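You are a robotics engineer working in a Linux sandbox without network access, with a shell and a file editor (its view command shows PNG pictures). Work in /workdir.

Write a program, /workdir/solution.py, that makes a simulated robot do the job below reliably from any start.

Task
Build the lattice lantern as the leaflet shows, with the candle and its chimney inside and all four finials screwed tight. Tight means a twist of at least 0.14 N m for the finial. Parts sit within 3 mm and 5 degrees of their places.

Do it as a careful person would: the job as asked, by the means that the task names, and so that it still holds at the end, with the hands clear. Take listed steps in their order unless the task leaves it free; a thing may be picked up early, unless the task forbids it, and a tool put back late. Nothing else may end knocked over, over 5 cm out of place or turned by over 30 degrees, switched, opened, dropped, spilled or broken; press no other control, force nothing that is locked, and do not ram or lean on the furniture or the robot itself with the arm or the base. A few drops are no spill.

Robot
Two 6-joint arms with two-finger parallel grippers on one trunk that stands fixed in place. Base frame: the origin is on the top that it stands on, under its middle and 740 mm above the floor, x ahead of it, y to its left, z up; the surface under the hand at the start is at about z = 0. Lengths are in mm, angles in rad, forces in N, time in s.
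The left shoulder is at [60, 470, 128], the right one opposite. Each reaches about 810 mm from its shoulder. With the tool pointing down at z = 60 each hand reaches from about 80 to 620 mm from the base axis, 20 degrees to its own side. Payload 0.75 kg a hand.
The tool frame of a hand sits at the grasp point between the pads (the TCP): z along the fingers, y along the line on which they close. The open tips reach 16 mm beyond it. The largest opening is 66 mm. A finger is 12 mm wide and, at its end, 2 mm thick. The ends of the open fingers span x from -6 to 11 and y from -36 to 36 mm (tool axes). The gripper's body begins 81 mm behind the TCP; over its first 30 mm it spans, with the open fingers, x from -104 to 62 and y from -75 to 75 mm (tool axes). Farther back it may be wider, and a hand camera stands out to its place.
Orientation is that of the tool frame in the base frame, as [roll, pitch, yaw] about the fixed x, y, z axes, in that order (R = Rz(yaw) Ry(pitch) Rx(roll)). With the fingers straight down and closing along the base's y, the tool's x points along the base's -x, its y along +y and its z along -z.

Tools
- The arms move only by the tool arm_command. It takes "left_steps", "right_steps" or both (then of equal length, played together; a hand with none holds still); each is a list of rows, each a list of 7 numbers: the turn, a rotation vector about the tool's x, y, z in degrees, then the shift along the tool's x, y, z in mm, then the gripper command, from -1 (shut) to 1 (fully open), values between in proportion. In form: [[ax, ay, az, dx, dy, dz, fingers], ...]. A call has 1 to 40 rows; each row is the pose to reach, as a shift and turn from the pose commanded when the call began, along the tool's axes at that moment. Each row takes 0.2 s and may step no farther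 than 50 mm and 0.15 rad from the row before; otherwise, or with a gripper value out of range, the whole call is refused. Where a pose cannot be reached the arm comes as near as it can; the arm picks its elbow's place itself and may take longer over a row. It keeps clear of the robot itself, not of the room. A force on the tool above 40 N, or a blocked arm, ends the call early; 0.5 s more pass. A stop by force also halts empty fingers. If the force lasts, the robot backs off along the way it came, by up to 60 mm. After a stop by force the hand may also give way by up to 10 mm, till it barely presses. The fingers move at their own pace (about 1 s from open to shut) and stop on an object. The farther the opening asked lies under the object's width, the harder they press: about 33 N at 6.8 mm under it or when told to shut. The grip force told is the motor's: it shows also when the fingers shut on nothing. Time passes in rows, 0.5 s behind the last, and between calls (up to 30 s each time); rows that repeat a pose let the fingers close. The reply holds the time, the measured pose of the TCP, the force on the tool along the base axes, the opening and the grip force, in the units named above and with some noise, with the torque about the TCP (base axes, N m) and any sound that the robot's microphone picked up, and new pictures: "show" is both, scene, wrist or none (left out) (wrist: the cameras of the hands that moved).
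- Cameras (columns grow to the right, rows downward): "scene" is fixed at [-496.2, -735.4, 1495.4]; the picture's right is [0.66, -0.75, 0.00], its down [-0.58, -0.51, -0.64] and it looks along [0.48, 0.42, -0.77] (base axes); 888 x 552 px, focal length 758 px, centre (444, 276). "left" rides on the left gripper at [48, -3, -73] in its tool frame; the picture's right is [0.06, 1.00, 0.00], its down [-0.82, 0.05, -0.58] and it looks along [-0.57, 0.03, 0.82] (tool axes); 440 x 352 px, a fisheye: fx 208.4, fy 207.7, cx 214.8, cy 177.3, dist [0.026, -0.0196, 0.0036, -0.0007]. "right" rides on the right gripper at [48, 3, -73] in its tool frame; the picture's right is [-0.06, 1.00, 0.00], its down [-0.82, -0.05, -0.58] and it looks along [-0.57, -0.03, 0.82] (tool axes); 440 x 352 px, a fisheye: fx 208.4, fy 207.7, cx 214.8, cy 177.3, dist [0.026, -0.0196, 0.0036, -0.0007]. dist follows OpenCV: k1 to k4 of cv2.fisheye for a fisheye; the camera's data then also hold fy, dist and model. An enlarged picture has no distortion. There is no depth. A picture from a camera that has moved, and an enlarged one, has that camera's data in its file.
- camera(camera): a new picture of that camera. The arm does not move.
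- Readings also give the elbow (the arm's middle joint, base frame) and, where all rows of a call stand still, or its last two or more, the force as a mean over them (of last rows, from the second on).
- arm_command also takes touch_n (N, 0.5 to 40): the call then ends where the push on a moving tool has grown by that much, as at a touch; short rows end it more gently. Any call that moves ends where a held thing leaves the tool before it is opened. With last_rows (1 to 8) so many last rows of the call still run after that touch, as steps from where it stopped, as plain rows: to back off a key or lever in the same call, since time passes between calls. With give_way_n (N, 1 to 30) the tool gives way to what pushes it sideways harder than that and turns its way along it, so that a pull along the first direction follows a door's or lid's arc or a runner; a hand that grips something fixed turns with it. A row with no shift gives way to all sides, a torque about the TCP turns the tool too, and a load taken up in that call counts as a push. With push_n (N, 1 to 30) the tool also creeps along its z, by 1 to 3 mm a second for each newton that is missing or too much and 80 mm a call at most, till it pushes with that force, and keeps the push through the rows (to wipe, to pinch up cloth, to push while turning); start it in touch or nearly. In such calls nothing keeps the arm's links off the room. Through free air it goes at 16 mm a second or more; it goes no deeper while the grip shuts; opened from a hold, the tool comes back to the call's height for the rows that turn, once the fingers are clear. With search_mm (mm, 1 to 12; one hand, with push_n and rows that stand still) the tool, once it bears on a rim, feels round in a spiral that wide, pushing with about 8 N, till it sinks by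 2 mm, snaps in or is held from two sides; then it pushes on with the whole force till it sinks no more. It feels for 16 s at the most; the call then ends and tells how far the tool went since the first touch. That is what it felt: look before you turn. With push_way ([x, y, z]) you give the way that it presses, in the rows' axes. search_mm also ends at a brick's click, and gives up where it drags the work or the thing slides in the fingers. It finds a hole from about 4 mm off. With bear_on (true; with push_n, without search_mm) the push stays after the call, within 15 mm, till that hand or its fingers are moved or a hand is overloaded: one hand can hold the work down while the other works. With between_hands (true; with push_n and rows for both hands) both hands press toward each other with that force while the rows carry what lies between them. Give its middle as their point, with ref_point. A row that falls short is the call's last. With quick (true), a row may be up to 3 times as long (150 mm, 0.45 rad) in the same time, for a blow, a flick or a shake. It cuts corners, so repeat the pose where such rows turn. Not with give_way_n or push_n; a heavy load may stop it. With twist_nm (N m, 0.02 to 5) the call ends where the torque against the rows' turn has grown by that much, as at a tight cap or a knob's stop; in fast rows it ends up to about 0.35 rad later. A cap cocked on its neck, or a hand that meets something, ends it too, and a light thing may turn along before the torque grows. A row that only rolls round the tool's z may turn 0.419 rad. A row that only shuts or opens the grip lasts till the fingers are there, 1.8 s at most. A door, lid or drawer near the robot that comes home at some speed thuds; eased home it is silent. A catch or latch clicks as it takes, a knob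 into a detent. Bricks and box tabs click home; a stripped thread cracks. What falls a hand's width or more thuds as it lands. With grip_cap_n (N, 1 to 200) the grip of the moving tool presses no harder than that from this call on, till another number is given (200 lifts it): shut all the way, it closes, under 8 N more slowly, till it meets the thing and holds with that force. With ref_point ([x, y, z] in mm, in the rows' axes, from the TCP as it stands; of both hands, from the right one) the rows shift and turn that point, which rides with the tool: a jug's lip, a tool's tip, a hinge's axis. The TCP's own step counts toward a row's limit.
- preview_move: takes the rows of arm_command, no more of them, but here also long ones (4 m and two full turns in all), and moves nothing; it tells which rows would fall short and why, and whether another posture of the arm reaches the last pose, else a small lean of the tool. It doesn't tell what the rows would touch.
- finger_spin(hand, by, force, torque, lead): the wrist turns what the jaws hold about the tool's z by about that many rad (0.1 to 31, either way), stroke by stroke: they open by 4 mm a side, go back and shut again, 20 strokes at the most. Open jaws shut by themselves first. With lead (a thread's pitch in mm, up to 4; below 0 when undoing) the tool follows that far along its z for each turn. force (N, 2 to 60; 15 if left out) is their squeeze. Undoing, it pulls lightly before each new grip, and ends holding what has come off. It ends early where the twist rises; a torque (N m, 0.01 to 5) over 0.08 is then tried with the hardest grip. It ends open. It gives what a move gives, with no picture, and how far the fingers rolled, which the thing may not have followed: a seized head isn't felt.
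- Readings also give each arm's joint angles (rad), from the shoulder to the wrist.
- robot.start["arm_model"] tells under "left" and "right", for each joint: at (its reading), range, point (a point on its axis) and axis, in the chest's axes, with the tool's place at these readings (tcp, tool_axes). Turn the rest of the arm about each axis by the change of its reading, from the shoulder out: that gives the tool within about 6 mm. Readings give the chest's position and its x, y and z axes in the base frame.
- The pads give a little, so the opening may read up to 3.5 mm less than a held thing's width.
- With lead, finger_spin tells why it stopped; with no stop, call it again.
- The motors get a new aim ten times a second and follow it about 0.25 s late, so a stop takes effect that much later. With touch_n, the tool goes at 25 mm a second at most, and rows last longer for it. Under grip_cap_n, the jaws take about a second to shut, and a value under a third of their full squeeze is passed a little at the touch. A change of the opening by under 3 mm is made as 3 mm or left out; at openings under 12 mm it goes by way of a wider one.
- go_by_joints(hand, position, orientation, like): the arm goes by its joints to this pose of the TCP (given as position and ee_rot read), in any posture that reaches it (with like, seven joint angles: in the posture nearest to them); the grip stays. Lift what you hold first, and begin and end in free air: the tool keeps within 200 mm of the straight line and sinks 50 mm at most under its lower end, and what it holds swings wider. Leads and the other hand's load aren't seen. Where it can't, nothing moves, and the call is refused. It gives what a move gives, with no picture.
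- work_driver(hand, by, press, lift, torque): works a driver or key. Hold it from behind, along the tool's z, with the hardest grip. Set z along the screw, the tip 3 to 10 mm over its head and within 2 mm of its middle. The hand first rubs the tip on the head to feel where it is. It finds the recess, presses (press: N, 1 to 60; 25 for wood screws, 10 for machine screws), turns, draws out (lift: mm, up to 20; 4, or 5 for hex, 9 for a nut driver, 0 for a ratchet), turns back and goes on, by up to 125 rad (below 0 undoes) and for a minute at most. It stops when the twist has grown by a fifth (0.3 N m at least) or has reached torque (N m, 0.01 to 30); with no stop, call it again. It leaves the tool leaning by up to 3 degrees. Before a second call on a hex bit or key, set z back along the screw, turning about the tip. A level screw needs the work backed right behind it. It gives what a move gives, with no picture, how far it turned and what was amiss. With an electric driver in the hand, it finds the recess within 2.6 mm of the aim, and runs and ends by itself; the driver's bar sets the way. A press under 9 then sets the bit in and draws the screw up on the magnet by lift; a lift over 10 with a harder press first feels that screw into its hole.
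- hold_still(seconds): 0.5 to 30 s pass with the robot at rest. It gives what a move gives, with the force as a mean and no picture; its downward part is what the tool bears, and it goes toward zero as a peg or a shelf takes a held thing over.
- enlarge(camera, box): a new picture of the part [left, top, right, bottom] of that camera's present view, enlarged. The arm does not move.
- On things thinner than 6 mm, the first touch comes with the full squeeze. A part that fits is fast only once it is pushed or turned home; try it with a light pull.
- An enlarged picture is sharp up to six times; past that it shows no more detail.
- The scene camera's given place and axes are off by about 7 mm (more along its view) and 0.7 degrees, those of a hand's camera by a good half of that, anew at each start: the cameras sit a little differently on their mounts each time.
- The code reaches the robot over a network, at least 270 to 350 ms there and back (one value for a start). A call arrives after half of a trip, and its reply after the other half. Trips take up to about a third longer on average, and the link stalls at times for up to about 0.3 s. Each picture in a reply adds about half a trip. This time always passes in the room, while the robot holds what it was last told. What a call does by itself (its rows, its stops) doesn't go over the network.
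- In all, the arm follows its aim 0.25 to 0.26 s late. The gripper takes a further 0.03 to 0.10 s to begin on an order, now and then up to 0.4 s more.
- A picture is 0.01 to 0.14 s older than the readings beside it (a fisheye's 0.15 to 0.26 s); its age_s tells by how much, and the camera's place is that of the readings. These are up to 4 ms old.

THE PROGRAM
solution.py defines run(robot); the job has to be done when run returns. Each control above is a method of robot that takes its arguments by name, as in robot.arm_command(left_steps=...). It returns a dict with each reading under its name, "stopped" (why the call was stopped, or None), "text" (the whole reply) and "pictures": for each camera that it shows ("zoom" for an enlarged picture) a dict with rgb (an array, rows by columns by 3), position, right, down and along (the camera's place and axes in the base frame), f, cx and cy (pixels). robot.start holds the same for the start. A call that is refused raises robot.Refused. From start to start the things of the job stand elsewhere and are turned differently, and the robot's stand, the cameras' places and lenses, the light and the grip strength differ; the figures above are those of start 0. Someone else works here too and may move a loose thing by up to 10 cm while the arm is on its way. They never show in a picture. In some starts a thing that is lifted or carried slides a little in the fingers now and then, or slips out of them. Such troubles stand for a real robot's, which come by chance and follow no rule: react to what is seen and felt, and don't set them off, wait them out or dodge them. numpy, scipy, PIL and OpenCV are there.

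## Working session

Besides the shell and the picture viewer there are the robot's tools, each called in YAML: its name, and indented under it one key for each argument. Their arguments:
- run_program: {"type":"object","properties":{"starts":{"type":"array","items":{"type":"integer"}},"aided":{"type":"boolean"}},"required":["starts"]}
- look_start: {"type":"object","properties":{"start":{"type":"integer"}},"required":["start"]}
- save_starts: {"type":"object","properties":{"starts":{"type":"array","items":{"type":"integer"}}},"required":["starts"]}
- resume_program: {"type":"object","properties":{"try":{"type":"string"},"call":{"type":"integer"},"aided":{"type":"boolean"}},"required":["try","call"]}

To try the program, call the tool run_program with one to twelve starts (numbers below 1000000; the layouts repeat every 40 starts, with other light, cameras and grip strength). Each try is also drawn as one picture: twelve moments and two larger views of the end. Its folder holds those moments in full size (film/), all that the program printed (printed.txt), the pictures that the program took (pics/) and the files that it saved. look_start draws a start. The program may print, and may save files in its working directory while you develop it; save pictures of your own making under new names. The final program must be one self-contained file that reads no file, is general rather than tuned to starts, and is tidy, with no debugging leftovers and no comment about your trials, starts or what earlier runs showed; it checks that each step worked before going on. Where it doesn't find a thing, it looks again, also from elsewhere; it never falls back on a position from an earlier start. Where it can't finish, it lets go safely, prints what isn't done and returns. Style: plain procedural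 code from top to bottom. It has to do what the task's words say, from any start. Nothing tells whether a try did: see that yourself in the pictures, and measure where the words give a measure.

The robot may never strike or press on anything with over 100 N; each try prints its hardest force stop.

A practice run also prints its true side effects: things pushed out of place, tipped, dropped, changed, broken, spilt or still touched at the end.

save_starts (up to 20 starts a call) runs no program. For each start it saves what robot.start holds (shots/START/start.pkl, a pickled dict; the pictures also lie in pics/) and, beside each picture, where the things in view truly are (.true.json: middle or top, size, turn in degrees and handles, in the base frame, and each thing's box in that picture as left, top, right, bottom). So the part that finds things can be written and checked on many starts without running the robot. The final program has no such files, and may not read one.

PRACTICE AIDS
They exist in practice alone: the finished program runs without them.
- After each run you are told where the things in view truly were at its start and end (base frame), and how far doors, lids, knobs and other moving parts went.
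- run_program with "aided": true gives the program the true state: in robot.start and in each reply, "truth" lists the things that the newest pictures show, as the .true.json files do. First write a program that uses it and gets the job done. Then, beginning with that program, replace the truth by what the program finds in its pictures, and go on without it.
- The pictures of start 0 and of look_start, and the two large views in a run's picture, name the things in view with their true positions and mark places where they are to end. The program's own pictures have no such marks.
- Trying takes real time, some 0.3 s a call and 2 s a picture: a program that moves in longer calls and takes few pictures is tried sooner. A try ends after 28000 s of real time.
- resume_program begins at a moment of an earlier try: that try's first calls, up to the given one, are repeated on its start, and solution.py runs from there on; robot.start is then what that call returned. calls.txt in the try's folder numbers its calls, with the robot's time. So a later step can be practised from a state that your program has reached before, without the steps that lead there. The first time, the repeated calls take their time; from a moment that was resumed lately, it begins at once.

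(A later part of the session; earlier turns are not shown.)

```bash
cd /workdir && ls && wc -l src/* tools/* && cat /tmp/m1.py
```

```text
__pycache__
lib0.py
pics
runs
shots
solution.py
src
start0
tools
   66 src/a_math.py
  115 src/b_shapes.py
  164 src/c_vision.py
  244 src/d_arm.py
  141 src/e_look.py
  195 src/f_search.py
   70 src/g_grasp.py
  208 src/h_handle.py
    3 tools/build.sh
   15 tools/cam.py
   22 tools/det_test.py
   22 tools/dev.py
    2 tools/dv.sh
   40 tools/env.py
   24 tools/fing1.py
   12 tools/fing2.py
   19 tools/geo_base.py
   69 tools/geo_parts.py
   65 tools/hooks.py
   22 tools/kin1.py
   33 tools/kin2.py
   19 tools/kin3.py
   25 tools/kin4.py
   10 tools/mkstate.py
   12 tools/mont.py
    7 tools/resume.py
    9 tools/show.py
   14 tools/sysid.py
   16 tools/sysid2.py
   16 tools/sysid3.py
   17 tools/truths.py
 1696 total
def run(robot):
    try:
        restore(robot, BLOB); base=CELL['base']; relink()
        park('left')
        try: fill(SEATS[11])
        except Setback:
            f=next(t for t in THINGS if t['kind']=='frame'); f['T']=shift(301.4,-178,12)@turn(z=np.radians(9)); fill(SEATS[11])
        checkpoint('frame')
        for f,xy in zip([t for t in THINGS if t['kind']=='finial'][::-1],[(270,-290),(300,-190),(190,-100)]):
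            plan=plan_move(f,shift(*xy,12),LIFT,rights_itself=24); log('PLAN',plan['merit'],plan.get('hand'),plan.get('tilt'))
            if 'hand' in plan: park(OTHER[plan['hand']]); set_down(plan)
        checkpoint('stood')
    except Exception: print(traceback.format_exc()[-600:]); checkpoint('end')
```

```bash
cd /workdir && cat src/a_math.py src/b_shapes.py src/c_vision.py
```

```text
from itertools import product

import cv2
import numpy as np
from scipy.optimize import least_squares
from scipy.spatial import ConvexHull
from scipy.spatial.transform import Rotation

UP = np.array([0.0, 0.0, 1.0])
HANDS = ("left", "right")
SIDE = {"left": 1, "right": -1}
OTHER = {"left": "right", "right": "left"}
CORNERS = ((1, 1), (-1, 1), (-1, -1), (1, -1))


# ---------------------------------------------------------------- poses (4 x 4 matrices, mm and rad)

def unit(v):
    v = np.asarray(v, float)
    return v / (np.linalg.norm(v, axis=-1, keepdims=True) + 1e-12)


def length(v):
    return np.linalg.norm(v, axis=-1)


def pose(place=(0, 0, 0), axes=None):
    T = np.eye(4)
    T[:3, 3] = place
    if axes is not None:
        T[:3, :3] = axes
    return T


def shift(x=0.0, y=0.0, z=0.0):
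    return pose((x, y, z))


def turn(x=0.0, y=0.0, z=0.0):
    return pose(axes=cv2.Rodrigues(np.array([x, y, z], float))[0])


def inverse(T):
    return pose(-T[:3, 3] @ T[:3, :3], T[:3, :3].T)


def apply(T, points):
    return np.asarray(points, float) @ T[:3, :3].T + T[:3, 3]


def nudged(T, step):
    """T shifted by step[:3] and turned about its own origin by step[3:], both along the base axes."""
    return pose(T[:3, 3] + step[:3], turn(*step[3:])[:3, :3] @ T[:3, :3])


def difference(A, B):
    """The step that nudges B to A."""
    return np.r_[A[:3, 3] - B[:3, 3], Rotation.from_matrix(A[:3, :3] @ B[:3, :3].T).as_rotvec()]


def yaw_of(T):
    return np.arctan2(T[1, 0] - T[0, 1], T[0, 0] + T[1, 1])


def lean_of(T):
    return np.arccos(np.clip(T[2, 2], -1, 1))


# ---------------------------------------------------------------- shapes of the parts and of the robot

def block(x0, x1, y0, y1, z0, z1):
    return [(x, y, z) for x in (x0, x1) for y in (y0, y1) for z in (z0, z1)]


def drum(radius, z0, z1, x=0.0, y=0.0, sides=12):
    angles = np.arange(sides) * 2 * np.pi / sides
    return [(x + radius * np.cos(a), y + radius * np.sin(a), z) for a in angles for z in (z0, z1)]


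def square(half, z, x=0.0, y=0.0):
    return [(x + a * half, y + b * half, z) for a, b in CORNERS]


def outline(points):
    return list(zip(points, points[1:] + points[:1]))


def lathe(profile, x=0.0, y=0.0):
    """The cones of a turned shape, from its (radius, height) pairs."""
    return [(x, y, *a, *b) for a, b in zip(profile, profile[1:])]


def along(a, b, spacing):
    count = max(1, round(length(np.subtract(b, a)) / spacing))
    return np.asarray(a) + np.outer((np.arange(count) + 0.5) / count, np.subtract(b, a))


def solid(corners):
    """A convex solid: its planes, points along its edges and a sphere round it."""
    corners = np.array(corners, float)
    hull = ConvexHull(corners)
    points = [corners]
    for face, triangle in enumerate(hull.simplices):
        for k, neighbour in enumerate(hull.neighbors[face]):
            if face < neighbour and hull.equations[face, :3] @ hull.equations[neighbour, :3] < 0.999:
                a, b = corners[np.delete(triangle, k)]
                points.append(along(a, b, max(6, length(b - a) / 25)))
    middle = (corners.min(0) + corners.max(0)) / 2
    return {"planes": np.unique(hull.equations.round(5), axis=0), "points": np.insert(np.vstack(points), 3, 1, 1),
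            "middle": np.r_[middle, 1], "radius": length(corners - middle).max(), "corners": corners}


def shape(solids, lines=(), rings=(), cones=(), spacing=3.0):
    """Solids for hiding and clearance; straight edges, circles (x, y, z, radius) and cones to look for."""
    points, ways = [np.zeros((0, 3))], [np.zeros((0, 3))]
    for a, b in lines:
        points.append(along(a, b, spacing))
        ways.append(np.tile(unit(np.subtract(b, a)), (len(points[-1]), 1)))
    for x, y, z, radius in rings:
        angles = np.linspace(0, 2 * np.pi, max(12, round(2 * np.pi * radius / spacing)), endpoint=False)
        points.append(np.c_[x + radius * np.cos(angles), y + radius * np.sin(angles), z + 0 * angles])
        ways.append(np.c_[-np.sin(angles), np.cos(angles), 0 * angles])
    return {"solids": [solid(s) for s in solids], "corners": np.vstack(solids), "points": np.vstack(points),
            "ways": np.vstack(ways), "cones": cones, "spacing": spacing}


RODS = [(52.0 * a, 52.0 * b) for a, b in CORNERS]
ROD_TIP = 162.0
FINGER = [(-3.5, 8.5, 0, 1.5, 16), (-8.3, 12, 0.7, 8, 0), (-19, 20, 4.5, 22, -30), (-30, 30, 7, 26, -55),
          (-21, 21, 7, 26, -68)]
FINIAL_TOP = [(4.5, 12.5), (8.5, 19), (5.8, 26), (0.5, 30)]
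SHAPES = {
    "base": shape([block(-75, 75, -75, 75, 0, 22)] + [drum(2.6, 18, ROD_TIP, x, y, 6) for x, y in RODS],
                  outline(square(74.7, 22)) + [e for x, y in RODS for e in outline(square(11.4, 22, x, y))],
                  [(0, 0, 26, 30.35), (0, 0, 26, 34.7)] + [(x, y, ROD_TIP, 1.6) for x, y in RODS],
                  [c for x, y in RODS for c in lathe([(2.35, 24), (2.35, ROD_TIP - 2)], x, y)]),
    "cup": shape([drum(30, 0, 10, sides=16), drum(1, 10, 18, sides=4)], [],
                 [(0, 0, 18, 29.5), (0, 0, 18, 26.75), (0, 0, 12, 19), (0, 0, 12, 16.5), (0, 0, 0, 29.7)],
                 lathe([(29.7, 0), (29.7, 18)]), 2),
    "candle": shape([drum(16, 0, 60)], [], [(0, 0, 0, 15.8), (0, 0, 60, 15.8)], lathe([(15.9, 0), (15.9, 60)]), 2),
    "chimney": shape([drum(26, 0, 105, sides=16)], [], [(0, 0, 105, 26), (0, 0, 105, 24), (0, 0, 0, 26)],
                     lathe([(26, 0), (26, 105)]), 2),
    "post": shape([block(a * 3.4, a * 11, b * 3.4, b * 11, 0, 125) for a, b in CORNERS] + [block(-6, 6, -6, 6, 0, 125)],
                  [e for a, b in CORNERS for z in (0, 125) for e in outline(square(3.65, z, a * 7.1, b * 7.1))]
                  + outline(square(2.95, 125))
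                  + [((a * x, b * y, 0), (a * x, b * y, 125)) for a, b in CORNERS
                     for x, y in ((10.75, 10.75), (10.75, 3.45), (3.45, 10.75))], spacing=2.5),
    "panel": shape([block(-45.3, 45.3, -2.5, 2.5, 0, 118)],
                   [e for y in (-2.5, 2.5) for w, z in ((45, 0), (37, 8))
                    for e in outline([(-w, y, z), (w, y, z), (w, y, 118 - z), (-w, y, 118 - z)])]),
    "holder": shape([block(-35, 35, a * 3.3, a * 11.3, 0, 16) for a in (-1, 1)]),
    "frame": shape([block(-67, 67, a * 37, a * 67, 0, 12) for a in (-1, 1)]
                   + [block(a * 37, a * 67, -67, 67, 0, 12) for a in (-1, 1)],
                   [e for half in (66.6, 37) for z in (0, 12) for e in outline(square(half, z))],
                   [(x, y, 12, 3.45) for x, y in RODS]),
    "hood": shape([square(40, 6) + square(40, 8) + square(13, 29), drum(11, 29, 48), drum(12.5, 48, 51),
                   block(-35.5, 35.5, -35.5, 35.5, 0, 6)],
                  [e for half, z in ((40, 7.8), (35.3, 0), (13, 28.8)) for e in outline(square(half, z))]
                  + list(zip(square(40, 7.8), square(13, 28.8))),
                  [(0, 0, 50.5, 12.5), (0, 0, 48, 12.5), (0, 0, 29, 11)], lathe([(11, 29), (11, 48)]), 2),
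    "finial": shape([drum(11, 0, 10), [p for r, z in FINIAL_TOP for p in drum(r, z, z, sides=8)]], [],
                    [(0, 0, 0, 10.8), (0, 0, 9.8, 10.8), (0, 0, 0, 2.5)],
                    lathe([(10.8, 0), (10.8, 9.8)]) + lathe(FINIAL_TOP), 1),
    "board": shape([block(-148, 148, -375, 375, 0, 12)], outline([(147 * a, 374 * b, 12) for a, b in CORNERS]), spacing=8),
    "room": shape([block(-200, 900, -900, 900, -30, 0), drum(54, 0, 50), drum(24, 50, 700),
                   block(570, 800, -320, 320, 0, 330)] + [drum(108, 0, 30, 60, y, 8) for y in (-470, 470)]
                  + [drum(70, 30, 160, 60, y, 8) for y in (-470, 470)]),
    "unknown": shape([block(100, 570, -550, 420, 0, 185)]),
    "upper arm": shape([block(-25, 25, -45, 45, 60, 250), block(-25, 85, -45, 45, 250, 325)]),
    "forearm": shape([block(0, 200, -40, 40, -40, 40), block(200, 320, -35, 35, -25, 25)]),
    "hand": shape([block(-20, 20, -75, 75, -96, -68), block(-36, 36, -22, 22, -130, -80), block(36, 62, -12, 12, -90, -69),
                   block(-22, 22, -28, 28, -215, -130), block(-106, -36, -22, 22, -135, -95)]),
    "finger+": shape([[p for x0, x1, y0, y1, z in FINGER for p in block(x0, x1, y0, y1, z, z)]]),
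    "finger-": shape([[p for x0, x1, y0, y1, z in FINGER for p in block(x0, x1, -y0, -y1, z, z)]]),
    "finger tips": shape([drum(1, -100, -99)],
                         [((x0, a * y0, z0), (x1, a * y1, z1)) for a in (-1, 1) for x0, y0, z0, x1, y1, z1 in
                          ((-1, 32.9, 16, 7.5, 32.9, 16), (-1.4, 33, 15, -5.5, 33.7, 0), (8.5, 35.9, 15, 12, 41, 0))],
                         spacing=1),
}




# ---------------------------------------------------------------- pictures and the fitting of shapes to them

def camera_pose(picture):
    axes = np.array([picture["right"], picture["down"], picture["along"]], float).T
    return pose(picture["position"], Rotation.from_matrix(axes).as_matrix())


def make_view(picture, T):
    """A picture without distortion, ready for the search for edges; T is where its camera is believed to be."""
    rgb = cv2.GaussianBlur(np.asarray(picture["rgb"], np.float32), (0, 0), 0.7)
    return {"T": T, "f": picture["f"], "centre": np.array([picture["cx"], picture["cy"]]) - 0.5, "rgb": rgb,
            "dx": cv2.Sobel(rgb, -1, 1, 0, scale=0.125), "dy": cv2.Sobel(rgb, -1, 0, 1, scale=0.125), "robot": []}


def project(view, points):
    local = apply(inverse(view["T"]), points)
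    return view["centre"] + view["f"] * local[..., :2] / np.maximum(local[..., 2:], 1.0)


def rays(view, pixels):
    flat = (np.asarray(pixels, float) - view["centre"]) / view["f"]
    return unit(np.concatenate([flat, np.ones_like(flat[..., :1])], -1) @ view["T"][:3, :3].T)


def inside(view, pixels, margin=3):
    return np.all((pixels > margin) & (pixels < np.array(view["rgb"].shape[1::-1]) - 1 - margin), -1)


def sample(image, pixels):
    pixels = pixels.astype(np.float32)
    return cv2.remap(image, pixels[..., 0], pixels[..., 1], cv2.INTER_LINEAR, borderMode=cv2.BORDER_CONSTANT)


def contour(thing, eye):
    """Points on the edges and on the outline of a thing as seen from eye, with the direction of the edge at each."""
    form = SHAPES[thing["kind"]]
    ex, ey, ez = apply(inverse(thing["T"]), eye)
    points, ways = [form["points"]], [form["ways"]]
    for x, y, r0, z0, r1, z1 in form["cones"]:
        cosine = (r0 + (r1 - r0) / (z1 - z0) * (ez - z0)) / (np.hypot(ex - x, ey - y) + 1e-6)
        for sign in (-1, 1) if abs(cosine) < 0.95 else ():
            angle = np.arctan2(ey - y, ex - x) + sign * np.arccos(cosine)
            a, b = [np.array([x + r * np.cos(angle), y + r * np.sin(angle), z]) for r, z in ((r0, z0), (r1, z1))]
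            points.append(along(a, b, form["spacing"]))
            ways.append(np.tile(unit(b - a), (len(points[-1]), 1)))
    return apply(thing["T"], np.vstack(points)), np.vstack(ways) @ thing["T"][:3, :3].T


def hidden(eye, points, things):
    """Which of the points the things hide from eye. The glass chimney hides nothing."""
    covered = np.zeros(len(points), bool)
    for thing in [thing for thing in things if thing["kind"] != "chimney"]:
        back = inverse(thing["T"])
        start = apply(back, eye)
        sight = apply(back, points) - start
        ways = unit(sight)
        for body in SHAPES[thing["kind"]]["solids"]:
            to_middle = body["middle"][:3] - start
            near = np.flatnonzero(~covered & (to_middle @ to_middle - (ways @ to_middle) ** 2 < body["radius"] ** 2))
            if len(near):
                outside = body["planes"] @ np.r_[start, 1] + thing.get("shrink", 0.5)
                slope = sight[near] @ body["planes"][:, :3].T
                crossing = -outside / np.where(np.abs(slope) < 1e-9, 1e-9, slope)
                enter = np.where(slope < 0, crossing, 0).max(1)
                leave = np.where(slope >= 0, crossing, 1).min(1)
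                covered[near] = np.maximum(enter, 22 / length(sight[near])) < np.minimum(leave, 1)
    return covered


def find_edges(view, thing, things, reach):
    """Look across the thing's visible contour, reach mm either way, for the strongest edges that run along it."""
    eye = view["T"][:3, 3]
    points, ways = contour(thing, eye)
    pixels = project(view, points)
    local = apply(inverse(view["T"]), points)
    keep = inside(view, pixels) & (local[:, 2] > 15) & (np.abs(np.sum(unit(points - eye) * ways, 1)) < 0.99)
    keep[keep] = ~hidden(eye, points[keep], things + view["robot"])
    if keep.sum() < 4:
        return None
    points, ways, pixels, local = points[keep], ways[keep], pixels[keep], local[keep]
    stride = project(view, points + 0.1 * ways) - pixels
    tangent = unit(stride)
    normal = tangent[:, ::-1] * (1, -1)
    slope = np.c_[normal, -np.sum(normal * local[:, :2], 1) / local[:, 2]] * view["f"] / local[:, 2:]
    scale = length(slope)
    span = int(np.clip(reach * np.percentile(scale, 80), 4, 70))
    strip = pixels[:, None] + np.arange(-span, span + 1)[:, None] * normal[:, None]
    dx, dy = [sum(sample(view[d], strip + k * tangent[:, None]) for k in (-2, 0, 2)) / 3 for d in ("dx", "dy")]
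    across = length(dx * normal[:, None, :1] + dy * normal[:, None, 1:])
    clean = np.maximum(across - 1.5 * length(dx * tangent[:, None, :1] + dy * tangent[:, None, 1:]) - 0.7, 0)
    strength = clean / (clean + 2.5 + 0.04 * sample(view["rgb"], strip).mean(2))
    before, here, after = across[:, :-2], across[:, 1:-1], across[:, 2:]
    strength = strength[:, 1:-1] * ((here > before) & (here >= after))
    offset = np.arange(1 - span, span) + np.clip((after - before) / (2 * np.abs(2 * here - before - after) + 1e-6), -1, 1)
    best = np.argsort(-strength, 1)[:, :6]
    return {"view": view, "thing": thing, "points": points, "slope": slope @ view["T"][:3, :3].T, "scale": scale,
            "offset": np.take_along_axis(offset, best, 1), "strength": np.take_along_axis(strength, best, 1),
            "weight": np.minimum(1, length(stride) * 10 * SHAPES[thing["kind"]]["spacing"] / 4)}


def freedom(members, spread, about=None, axes=None):
    """Things or views that may move as one: by about spread (three shifts, three turns), round the point about."""
    basis = np.kron(np.eye(2), np.eye(3) if axes is None else axes) * np.array(spread, float)
    basis = basis[:, np.flatnonzero(spread)]
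    return {"members": members, "basis": basis, "moved": np.zeros(basis.shape[1]),
            "about": np.array(members[0]["T"][:3, 3] if about is None else about, float)}


def edge_slopes(edges, free):
    """How far, in pixels, each contour point goes across its edge for each of the free motions."""
    sign = sum((member is edges["thing"]) - (member is edges["view"]) for member in free["members"])
    return sign * np.c_[edges["slope"], np.cross(edges["points"] - free["about"], edges["slope"])] @ free["basis"]


def match(steps, slopes, offset, strength, blur):
    """For each trial step and contour point: how well an edge matches it, and where that edge is."""
    score = strength * np.exp(-0.5 * ((offset - (steps @ slopes.T)[..., None]) / blur[:, None]) ** 2)
    return score.max(2), offset[np.arange(len(offset)), score.argmax(2)]


def fit(views, targets, things, frees, reaches=(6, 2.5, 1.5)):
    """Move what is free till the targets' contours lie on edges in the views. Gives the share that does, 0 to 1."""
    things = things + [t for t in targets if not any(t is other for other in things)]
    random = np.random.default_rng(0)
    for stage, reach in enumerate(reaches):
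        found = [e for e in (find_edges(v, t, things, reach) for v in views for t in targets) if e]
        if not found:
            return 0.0
        offset, strength, weight, scale = [np.concatenate([e[key] for e in found])
                                           for key in ("offset", "strength", "weight", "scale")]
        slopes = np.vstack([np.hstack([edge_slopes(e, free) for free in frees]) for e in found])
        moved = np.concatenate([free["moved"] for free in frees])
        sharp = np.hypot(0.7, 0.25 * scale)
        steps = np.zeros((1, len(moved)))
        if stage == 0 and reach > 3:
            few = slice(None, None, 1 + len(weight) // 300)
            trials = random.normal(size=(1200, len(moved))) * random.uniform(0.4, 1.3, (1200, 1))
            blur = np.hypot(sharp, 0.1 * reach * scale)[few]
            scores = match(trials, slopes[few], offset[few], strength[few], blur)[0] @ weight[few]
            steps = np.vstack([steps, trials[np.argsort(-scores)[:24]]])
        for blur in np.array([0.2, 0.15, 0.1, 0.07, 0.04, 0.02, 0, 0]) * reach:
            score, goal = match(steps, slopes, offset, strength, np.hypot(sharp, blur * scale))
            pull = slopes.T * (score * weight / (2 * np.hypot(sharp, blur * scale)) ** 2)[:, None]
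            stiffness = pull @ slopes + np.eye(len(moved))
            steps = np.linalg.solve(stiffness, pull @ goal[..., None] - moved[:, None])[..., 0]
        score = match(steps, slopes, offset, strength, 1.3 * sharp)[0] * weight
        best = np.argmax(score.sum(1) / weight.sum() - 0.002 * length(steps + moved) ** 2)
        doubt, first = np.linalg.inv(stiffness[best]), 0
        for free in frees:
            own = slice(first, first + len(free["moved"]))
            step = free["basis"] @ steps[best, own]
            motion = nudged(pose(free["about"]), step) @ pose(-free["about"])
            for member in free["members"]:
                member["T"] = motion @ member["T"]
            free.update(moved=free["moved"] + steps[best, own], about=free["about"] + step[:3],
                        doubt=np.sqrt(np.diag(free["basis"] @ doubt[own, own] @ free["basis"].T)))
            first = own.stop
    for item in views + targets:
        mine = np.concatenate([[item is e["view"] or item is e["thing"]] * len(e["weight"]) for e in found])
        item["seen"] = weight[mine].sum()
        item["support"] = score[best, mine].sum() / (item["seen"] + 3)
    return score[best].sum() / (weight.sum() + 3)
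```

```bash
cd /workdir && cat src/d_arm.py src/e_look.py
```

```text
# ---------------------------------------------------------------- what the program knows, and the arms' geometry

CELL = {}
ARMS = {}
THINGS = []
SHOULDERS = {hand: shift(60, 470 * SIDE[hand], 128) for hand in HANDS}
LIMITS = np.array([[-2.6, -1.5, 0.6, -2.8, 0.25, -2.95], [2.6, 1.1, 2.85, 2.8, 2.15, 2.95]])
LEVERS = np.array([550, 550, 450, 250, 250, 120])


class Setback(Exception):
    """A step did not work out as planned."""


def links(joints):
    """The poses of the upper arm, the forearm and the tool, as seen from the shoulder."""
    upper = turn(z=joints[0]) @ turn(y=joints[1])
    fore = upper @ shift(59.55, 0, 300) @ turn(y=joints[2] - np.pi / 2) @ turn(x=joints[3])
    return upper, fore, fore @ shift(300) @ turn(y=joints[4] + np.pi / 2) @ turn(z=joints[5]) @ shift(z=199.8)


def joints_for(T):
    """The joint angles that bring the tool to T, as seen from the shoulder."""
    x, y, z = T[:3, 3] - 199.8 * T[:3, 2]
    bend = np.arccos(np.clip((x * x + y * y + z * z - 305.85 ** 2 - 300 ** 2) / (2 * 305.85 * 300), -1, 1))
    rise = np.arctan2(np.hypot(x, y), z) - np.arctan2(300 * np.sin(bend), 305.85 + 300 * np.cos(bend))
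    wrist = turn(y=np.pi / 2 - rise - bend) @ turn(z=-np.arctan2(y, x)) @ T
    return np.array([np.arctan2(y, x), rise - 0.19595, bend + 0.19595, np.arctan2(wrist[1, 2], -wrist[2, 2]),
                     np.arccos(np.clip(wrist[0, 2], -1, 1)), np.arctan2(wrist[0, 1], -wrist[0, 0])])


def tool_pose(hand, joints=None):
    arm = ARMS[hand]
    return arm["stand"] @ links((arm["joints"] if joints is None else joints) + arm["zero"])[2]


def reach(hand, T, slack=0.0):
    """The joint readings at which the tool truly is at T, or None where it cannot get there."""
    joints = joints_for(inverse(ARMS[hand]["stand"]) @ T) - ARMS[hand]["zero"]
    slack = slack * np.array([1, 1, 3, 2, 0.5, 1.3])
    return joints if np.all((joints > LIMITS[0] - slack) & (joints < LIMITS[1] + slack)) else None


def hand_parts(T, width):
    return [{"kind": "hand", "T": T}, {"kind": "finger+", "T": T @ shift(y=width / 2)},
            {"kind": "finger-", "T": T @ shift(y=-width / 2)}]


def arm_parts(hand, joints=None, width=None):
    arm = ARMS[hand]
    upper, fore, tool = [arm["stand"] @ T for T in links((arm["joints"] if joints is None else joints) + arm["zero"])]
    return [{"kind": "upper arm", "T": upper}, {"kind": "forearm", "T": fore}] + hand_parts(tool, width or arm["width"])


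def moving_parts(hand, joints=None):
    """The forearm, the hand and what it holds."""
    arm, parts = ARMS[hand], arm_parts(hand, joints)[1:]
    return parts + ([{"kind": arm["held"]["kind"], "T": parts[1]["T"] @ arm["grasp"]}] if arm["held"] else [])


def all_but(*left_out):
    return [thing for thing in THINGS if not any(thing is other for other in left_out)]


# ---------------------------------------------------------------- clearance and routes

def bodies(things):
    """The solids of the things where they stand, gathered for gap()."""
    found = [(body, thing["T"], inverse(thing["T"])) for thing in things for body in SHAPES[thing["kind"]]["solids"]]
    planes = [body["planes"] @ back for body, _, back in found]
    return {"planes": planes, "all planes": np.vstack(planes), "firsts": np.cumsum([0] + [len(p) for p in planes[:-1]]),
            "points": [body["points"] @ T.T for body, T, _ in found],
            "middles": np.array([T @ body["middle"] for body, T, _ in found]),
            "radii": np.array([body["radius"] for body, _, _ in found])}


def gap(things, obstacles, enough=30.0):
    """The clearance between things and obstacles, up to enough; below zero where they overlap."""
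    for thing in things:
        for body in SHAPES[thing["kind"]]["solids"]:
            middle = thing["T"] @ body["middle"]
            apart = np.maximum(np.maximum.reduceat(obstacles["all planes"] @ middle, obstacles["firsts"]),
                               length(obstacles["middles"] - middle) - obstacles["radii"])
            near = np.flatnonzero(apart - body["radius"] < enough)
            if len(near):
                points, planes = thing["T"] @ body["points"].T, body["planes"] @ inverse(thing["T"])
            for k in near:
                enough = min(enough, (obstacles["planes"][k] @ points).max(0).min(),
                             (planes @ obstacles["points"][k].T).max(0).min())
    return enough


def between(start, goal, stride):
    return np.linspace(start, goal, 2 + int(length((goal - start) * LEVERS) / stride))[1:]


def route(hand, goal):
    """Postures that lead the arm, and what it holds, round everything else to the posture goal."""
    ends = [ARMS[hand]["joints"], goal]
    obstacles = bodies(all_but(ARMS[hand]["held"]) + arm_parts(OTHER[hand]))
    room = [gap(moving_parts(hand, end), obstacles) - 3 for end in ends]

    def clear(a, b):
        for joints in between(a, b, 20)[::-1]:
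            needed = min([20] + [r + 0.12 * length((joints - end) * LEVERS) for r, end in zip(room, ends)])
            if gap(moving_parts(hand, joints), obstacles, needed) < needed:
                return False
        return True

    random = np.random.default_rng(CELL["calls"])
    trees = [[[end]] for end in ends]
    for attempt in range(900):
        spread = min(1.0, 0.1 + attempt / 100) * random.uniform(0.2, 1)
        via = ends[0] + np.clip(random.uniform(-0.4, 1.4), 0, 1) * (goal - ends[0])
        via = np.clip(via + spread * random.normal([0, -0.5, -0.1, 0, 0, 0], [0.3, 0.3, 0.3, 0.4, 0.4, 0.6]), *LIMITS)
        via, joined = via if attempt else goal, []
        for tree in trees:
            branch = min(tree, key=lambda path: length((path[-1] - via) * LEVERS))
            if clear(branch[-1], via):
                tree.append(branch + [via])
                joined.append(tree[-1])
        if len(joined) == 2:
            rest, path = joined[0][1:] + joined[1][-2::-1], [ends[0]]
            while rest:
                k = next(k for k in reversed(range(len(rest))) if k == 0 or clear(path[-1], rest[k]))
                path, rest = path + [rest[k]], rest[k + 1:]
            return path[1:]
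    raise Setback(f"no free way for the {hand} arm")


# ---------------------------------------------------------------- moving the arms

def take_readings(reply):
    CELL["calls"] += 1
    for hand, arm in ARMS.items():
        arm["read"] = pose(reply[f"{hand}_position"], Rotation.from_euler("xyz", reply[f"{hand}_ee_rot"]).as_matrix())
        arm.update(joints=joints_for(inverse(SHOULDERS[hand]) @ arm["read"]), width=reply[f"{hand}_width"])
        if arm["held"]:
            arm["held"]["T"] = tool_pose(hand) @ arm["grasp"]
    return reply


def fix_command(hand):
    """Give the arm an absolute pose, since rows count from the commanded pose and that is not reported."""
    arm = ARMS[hand]
    arm["command"] = shift(z=6) @ arm["read"]
    try:
        take_readings(CELL["robot"].go_by_joints(
            hand=hand, position=arm["command"][:3, 3].tolist(),
            orientation=Rotation.from_matrix(arm["command"][:3, :3]).as_euler("xyz").tolist()))
        arm["adrift"] = False
    except CELL["robot"].Refused:
        arm["command"] = arm["read"]


def lead_of(hand):
    """How far the joints' commands lie ahead of their readings."""
    return joints_for(inverse(SHOULDERS[hand]) @ ARMS[hand]["command"]) - ARMS[hand]["joints"]


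def friction(joints):
    """The leads at which the joints begin to move backwards and forwards."""
    radius = length(apply(links(joints)[2], (0, 0, -140))[:2])
    return np.array([[-3, -8 - 0.08 * radius, -15, -5, -7, -4], [3, -3, 3, 5, 2, 4]]) / 1000


def commands_for(hand, path):
    """The poses to command for a path of postures: each leads by as much as the joints' friction holds back."""
    last, poses = ARMS[hand]["joints"], []
    lead = np.clip(lead_of(hand), *friction(last) + np.outer([-1, 1], [0.004, 0.008, 0.008, 0.01, 0.008, 0.008]))
    for joints in path:
        step, last = joints - last, joints
        missing = np.where(step < 0, *friction(joints)) - lead
        most = np.abs(step) * np.where(missing * step > 0, [0.5, 3, 0.6, 0.3, 0.3, 0.3], 0.2)
        lead = lead + np.clip(missing, -most, most)
        poses.append(SHOULDERS[hand] @ links(joints + lead)[2])
    return poses


def send(poses, **options):
    """Command each hand's poses row by row; a stop on the way is a setback unless the options asked for one."""
    for first in range(0, len(next(iter(poses.values()))), 40):
        rows = {}
        for hand, mine in poses.items():
            steps = [difference(inverse(ARMS[hand]["command"]) @ T, np.eye(4)) for T in mine[first:first + 40]]
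            fingers = ARMS[hand]["opening"] / 33 - 1
            rows[f"{hand}_steps"] = [np.r_[np.degrees(step[3:]), step[:3], fingers].tolist() for step in steps]
        reply = take_readings(CELL["robot"].arm_command(**rows, **options))
        short = any("out of reach" in key for key in reply)
        for hand, mine in poses.items():
            ARMS[hand]["command"] = mine[first:first + 40][-1]
            if reply["stopped"] or short:
                ARMS[hand].update(command=ARMS[hand]["read"], adrift=True)
        if reply["stopped"] or short:
            raise Setback(reply["stopped"] or "the arm fell short")


def follow(hand, path, stride=45):
    rows = [joints for a, b in zip([ARMS[hand]["joints"]] + path, path) for joints in
            np.linspace(a, b, 2 + int(max(length((b - a) * LEVERS) / stride, np.abs(b - a).max() / 0.12)))[1:]]
    poses = [ARMS[hand]["command"]]
    for T in commands_for(hand, rows):
        step = difference(T, poses[-1])
        count = 1 + int(max(length(step[:3]) / 49, length(step[3:]) / 0.148))
        poses += [nudged(poses[-1], step * k / count) for k in range(1, count + 1)]
    send({hand: poses[1:]})


def travel(hand, goal):
    """Go to a posture by a free way, and slow down at the end."""
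    if ARMS[hand]["adrift"]:
        fix_command(hand)
    path = [ARMS[hand]["joints"]] + route(hand, goal)
    follow(hand, path[1:-1] + list(between(path[-2], goal, 10)[-3:]) + [goal])


def move_straight(hand, T, stride=15):
    start = tool_pose(hand)
    step = difference(T, start)
    count = 1 + int(length(step[:3]) / stride + length(step[3:]) / 0.1)
    path = [reach(hand, nudged(start, step * k / count), 0.1) for k in range(1, count + 1)]
    if any(joints is None for joints in path):
        raise Setback(f"the {hand} hand cannot go straight there")
    follow(hand, path, 70)


def set_fingers(hand, opening, force=200):
    ARMS[hand]["opening"] = float(np.clip(opening, 0, 66))
    send({hand: [ARMS[hand]["command"]] * 3}, grip_cap_n=force)


def servo(hand, T, point, gain=0.7):
    """One small step of the tool towards T that cares most for where point (tool frame) lies sideways."""
    joints, offset = ARMS[hand]["joints"], pose(point)
    here = tool_pose(hand) @ offset
    care = np.array([1, 1, 0.5, 50, 50, 50])
    slopes = np.array([difference(tool_pose(hand, joints + 1e-3 * e) @ offset, here) * 1e3 * care for e in np.eye(6)]).T
    error = difference(T @ offset, here) * care
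    step = np.linalg.solve(slopes.T @ slopes + 25 * np.eye(6), slopes.T @ error)
    if -0.025 < step[1] < 0:  # the shoulder does not rise by so little: the other joints make up for it
        step = np.linalg.solve(slopes.T @ slopes + np.diag([25, 1e9, 25, 25, 25, 25]), slopes.T @ error)
    follow(hand, [joints + gain * step])


# ---------------------------------------------------------------- taking pictures

def camera_place(camera, joints=None):
    return CELL["scene"] if camera == "scene" else tool_pose(camera, joints) @ ARMS[camera]["mount"]


def lens_pixels(camera, T, points):
    """Where the points lie in a camera's whole picture, and which of them are in it."""
    lens, local = CELL["lenses"][camera], apply(inverse(T), points)
    angle = np.arctan2(length(local[:, :2]), local[:, 2])
    if camera == "scene":
        radius = np.tan(angle)
    else:
        radius = angle * np.polyval([*lens["dist"][::-1], 1], angle ** 2)
    pixels = (lens["cx"], lens["cy"]) + lens["f"] * radius[:, None] * unit(local[:, :2])
    return pixels, (angle < 0.95) & np.all((pixels > 0) & (pixels < lens["rgb"].shape[1::-1]), 1)


def robot_parts():
    return [dict(part, shrink=-1.0) for hand in HANDS for part in arm_parts(hand)]


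def snap(camera, points):
    """An enlarged picture round the points, as a list with one view, or with none where the camera misses them."""
    T, size = camera_place(camera), np.array(CELL["lenses"][camera]["rgb"].shape[1::-1])
    pixels, within = lens_pixels(camera, T, points)
    if not within.any():
        return []
    low, high = np.clip(pixels.min(0), 0, size), np.clip(pixels.max(0), 0, size)
    half = np.maximum((high - low) / 2, size[1] / 12)
    middle = np.clip((low + high) / 2, half, size - half)
    reply = CELL["robot"].enlarge(camera=camera, box=np.r_[middle - half, middle + half].round(1).tolist())
    CELL["calls"] += 1
    return [dict(make_view(reply["pictures"]["zoom"], T), robot=robot_parts(), camera=camera,
                 believed=T, focus=np.mean(points, 0), range=length(np.mean(points, 0) - T[:3, 3]))]


def ball(centre, radius):
    return np.asarray(centre) + radius * unit(np.mgrid[-1:2, -1:2, -1:2].reshape(3, -1).T)


def middle_of(thing):
    corners = SHAPES[thing["kind"]]["corners"]
    return apply(thing["T"], (corners.min(0) + corners.max(0)) / 2)


def around(thing, margin):
    """Points that enclose a thing with a margin."""
    corners = apply(thing["T"], SHAPES[thing["kind"]]["corners"])
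    return np.vstack([corners + margin * unit(corners - middle_of(thing)), middle_of(thing)])


def viewpoints(hand, target, distances, elevations, count=400):
    """Random postures from which the hand's camera sees target past its fingertips."""
    random = np.random.default_rng(CELL["calls"])
    for _ in range(count):
        T = (pose(target) @ turn(z=random.uniform(-np.pi, np.pi)) @ turn(y=np.pi / 2 + random.uniform(*elevations))
             @ turn(z=random.uniform(-np.pi, np.pi)) @ shift(z=-random.uniform(*distances)) @ turn(y=0.15)
             @ pose(-ARMS[hand]["mount"][:3, 3]))
        joints = reach(hand, T, -0.05)
        if joints is not None and abs(joints[3]) < 1.7:
            yield joints


# ---------------------------------------------------------------- calibration of arms and cameras on the lantern's base

ERRORS = np.r_[[7] * 3, [0.01] * 3, 0, 0.01, 0.01, 0.035, 0.035, 0.035, [4] * 3, [0.006] * 3]


def sighting(view, thing):
    """The camera's pose from a fitted thing, with a weight that tells how sure each part of that pose is."""
    edges = find_edges(view, thing, [thing], 1.5)
    slopes = edge_slopes(edges, freedom([view], [1] * 6, axes=thing["T"][:3, :3]))
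    score = match(np.zeros((1, 6)), slopes, edges["offset"], edges["strength"], np.hypot(0.7, 0.25 * edges["scale"]))[0]
    doubt = np.linalg.inv(slopes.T * score * edges["weight"] @ slopes + 1e-3 * np.eye(6))
    doubt = 2 * doubt + np.diag([0.2] * 3 + [0.0007] * 3) ** 2
    return {"T": inverse(thing["T"]) @ view["T"], "weight": np.linalg.cholesky(np.linalg.inv(doubt)).T,
            "hand": view["camera"], "joints": ARMS[view["camera"]]["joints"], "of": thing["kind"]}


def adjust(sightings):
    """Find the base's place and each arm's stand, joint zeros and camera mount from the sightings that agree."""
    base = CELL["base"]
    guess = base["T"]

    def misfit(x):
        base["T"] = nudged(guess, np.array([40 * x[0], 40 * x[1], 0, 0, 0, 0.1 * x[2]]))
        for (hand, arm), errors in zip(ARMS.items(), x[3:].reshape(2, -1) * ERRORS):
            arm.update(stand=nudged(SHOULDERS[hand], errors[:6]), zero=errors[6:12],
                       mount=nudged(arm["given mount"], errors[12:]))
        expected = [inverse(base["T"]) @ camera_place(s["hand"], s["joints"]) if s["of"] == "base"
                    else ARMS[s["hand"]]["mount"] for s in sightings]
        return np.concatenate([x] + [s["weight"] @ difference(s["T"], T) for s, T in zip(sightings, expected)])

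    while sightings:
        best = least_squares(misfit, np.zeros(3 + 2 * len(ERRORS)), x_scale=100, ftol=1e-3).x
        misfits = length(misfit(best)[len(best):].reshape(-1, 6))
        if misfits.max() < 9:
            break
        sightings = [s for s, miss in zip(sightings, misfits) if miss < misfits.max()]
    return sightings


def calibrate():
    """Look at the base and at the fingertips from several postures, since the readings are millimetres off."""
    base, sightings = CELL["base"], []
    for hand in HANDS:
        obstacles = bodies(THINGS + arm_parts(OTHER[hand]))
        choices = [joints for joints in viewpoints(hand, middle_of(base), (280, 380), (0.8, 1.5), 1500)
                   if gap(moving_parts(hand, joints), obstacles) >= 30]
        chosen = [min(choices, key=lambda joints: length(joints[3:] - (0, 1.3, 0)))]
        for _ in range(6):
            chosen.append(max(choices, key=lambda joints: length((chosen - joints) * (2, 1, 1, 1, 1.5, 0.8)).min()))
        for joints in sorted(chosen, key=lambda joints: joints[5]):
            travel(hand, joints)
            rough = sum(s["hand"] == hand and s["of"] == "base" for s in sightings) < 2
            for view in snap(hand, around(base, 40 if rough else 12)):
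                if rough:
                    fit([view], [base], [], [freedom([view], [12, 12, 8, 0.035, 0.035, 0.035])], (45, 12, 4))
                if fit([view], [base], [], [freedom([view], [4, 4, 4, 0.025, 0.025, 0.025], middle_of(base))],
                       (12, 4, 2, 1.5)) > 0.35:
                    sightings.append(sighting(view, base))
            tips = {"kind": "finger tips", "T": tool_pose(hand)}
            for view in snap(hand, apply(tips["T"], block(-10, 20, -48, 48, 0, 20))) if rough else []:
                view["robot"] = []
                if fit([view], [tips], [], [freedom([view], [4, 4, 4, 0.005, 0.005, 0.005])], (12, 3, 1.5)) > 0.45:
                    sightings.append(sighting(view, tips))
            agreed = adjust(sightings)
        if sum(s["hand"] == hand for s in agreed) < 5:
            raise Setback(f"the {hand} camera did not make out the base")
        park(hand)
    for view in snap("scene", around(base, 45)):
        fit([view], [base], [], [freedom([view], [15, 15, 15, 0.012, 0.012, 0.012], middle_of(base))], (45, 10, 3))
        fit([view], [base], [], [freedom([view], [8, 8, 8, 0.01, 0.01, 0.01], middle_of(base))], (20, 6, 2, 1.5))
        CELL["scene"] = view["T"]


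def park(hand):
    travel(hand, np.array([-0.1 * SIDE[hand], -0.6, 1.65, 0, 1.5, np.clip(ARMS[hand]["joints"][5], -1.6, 1.6)]))
```

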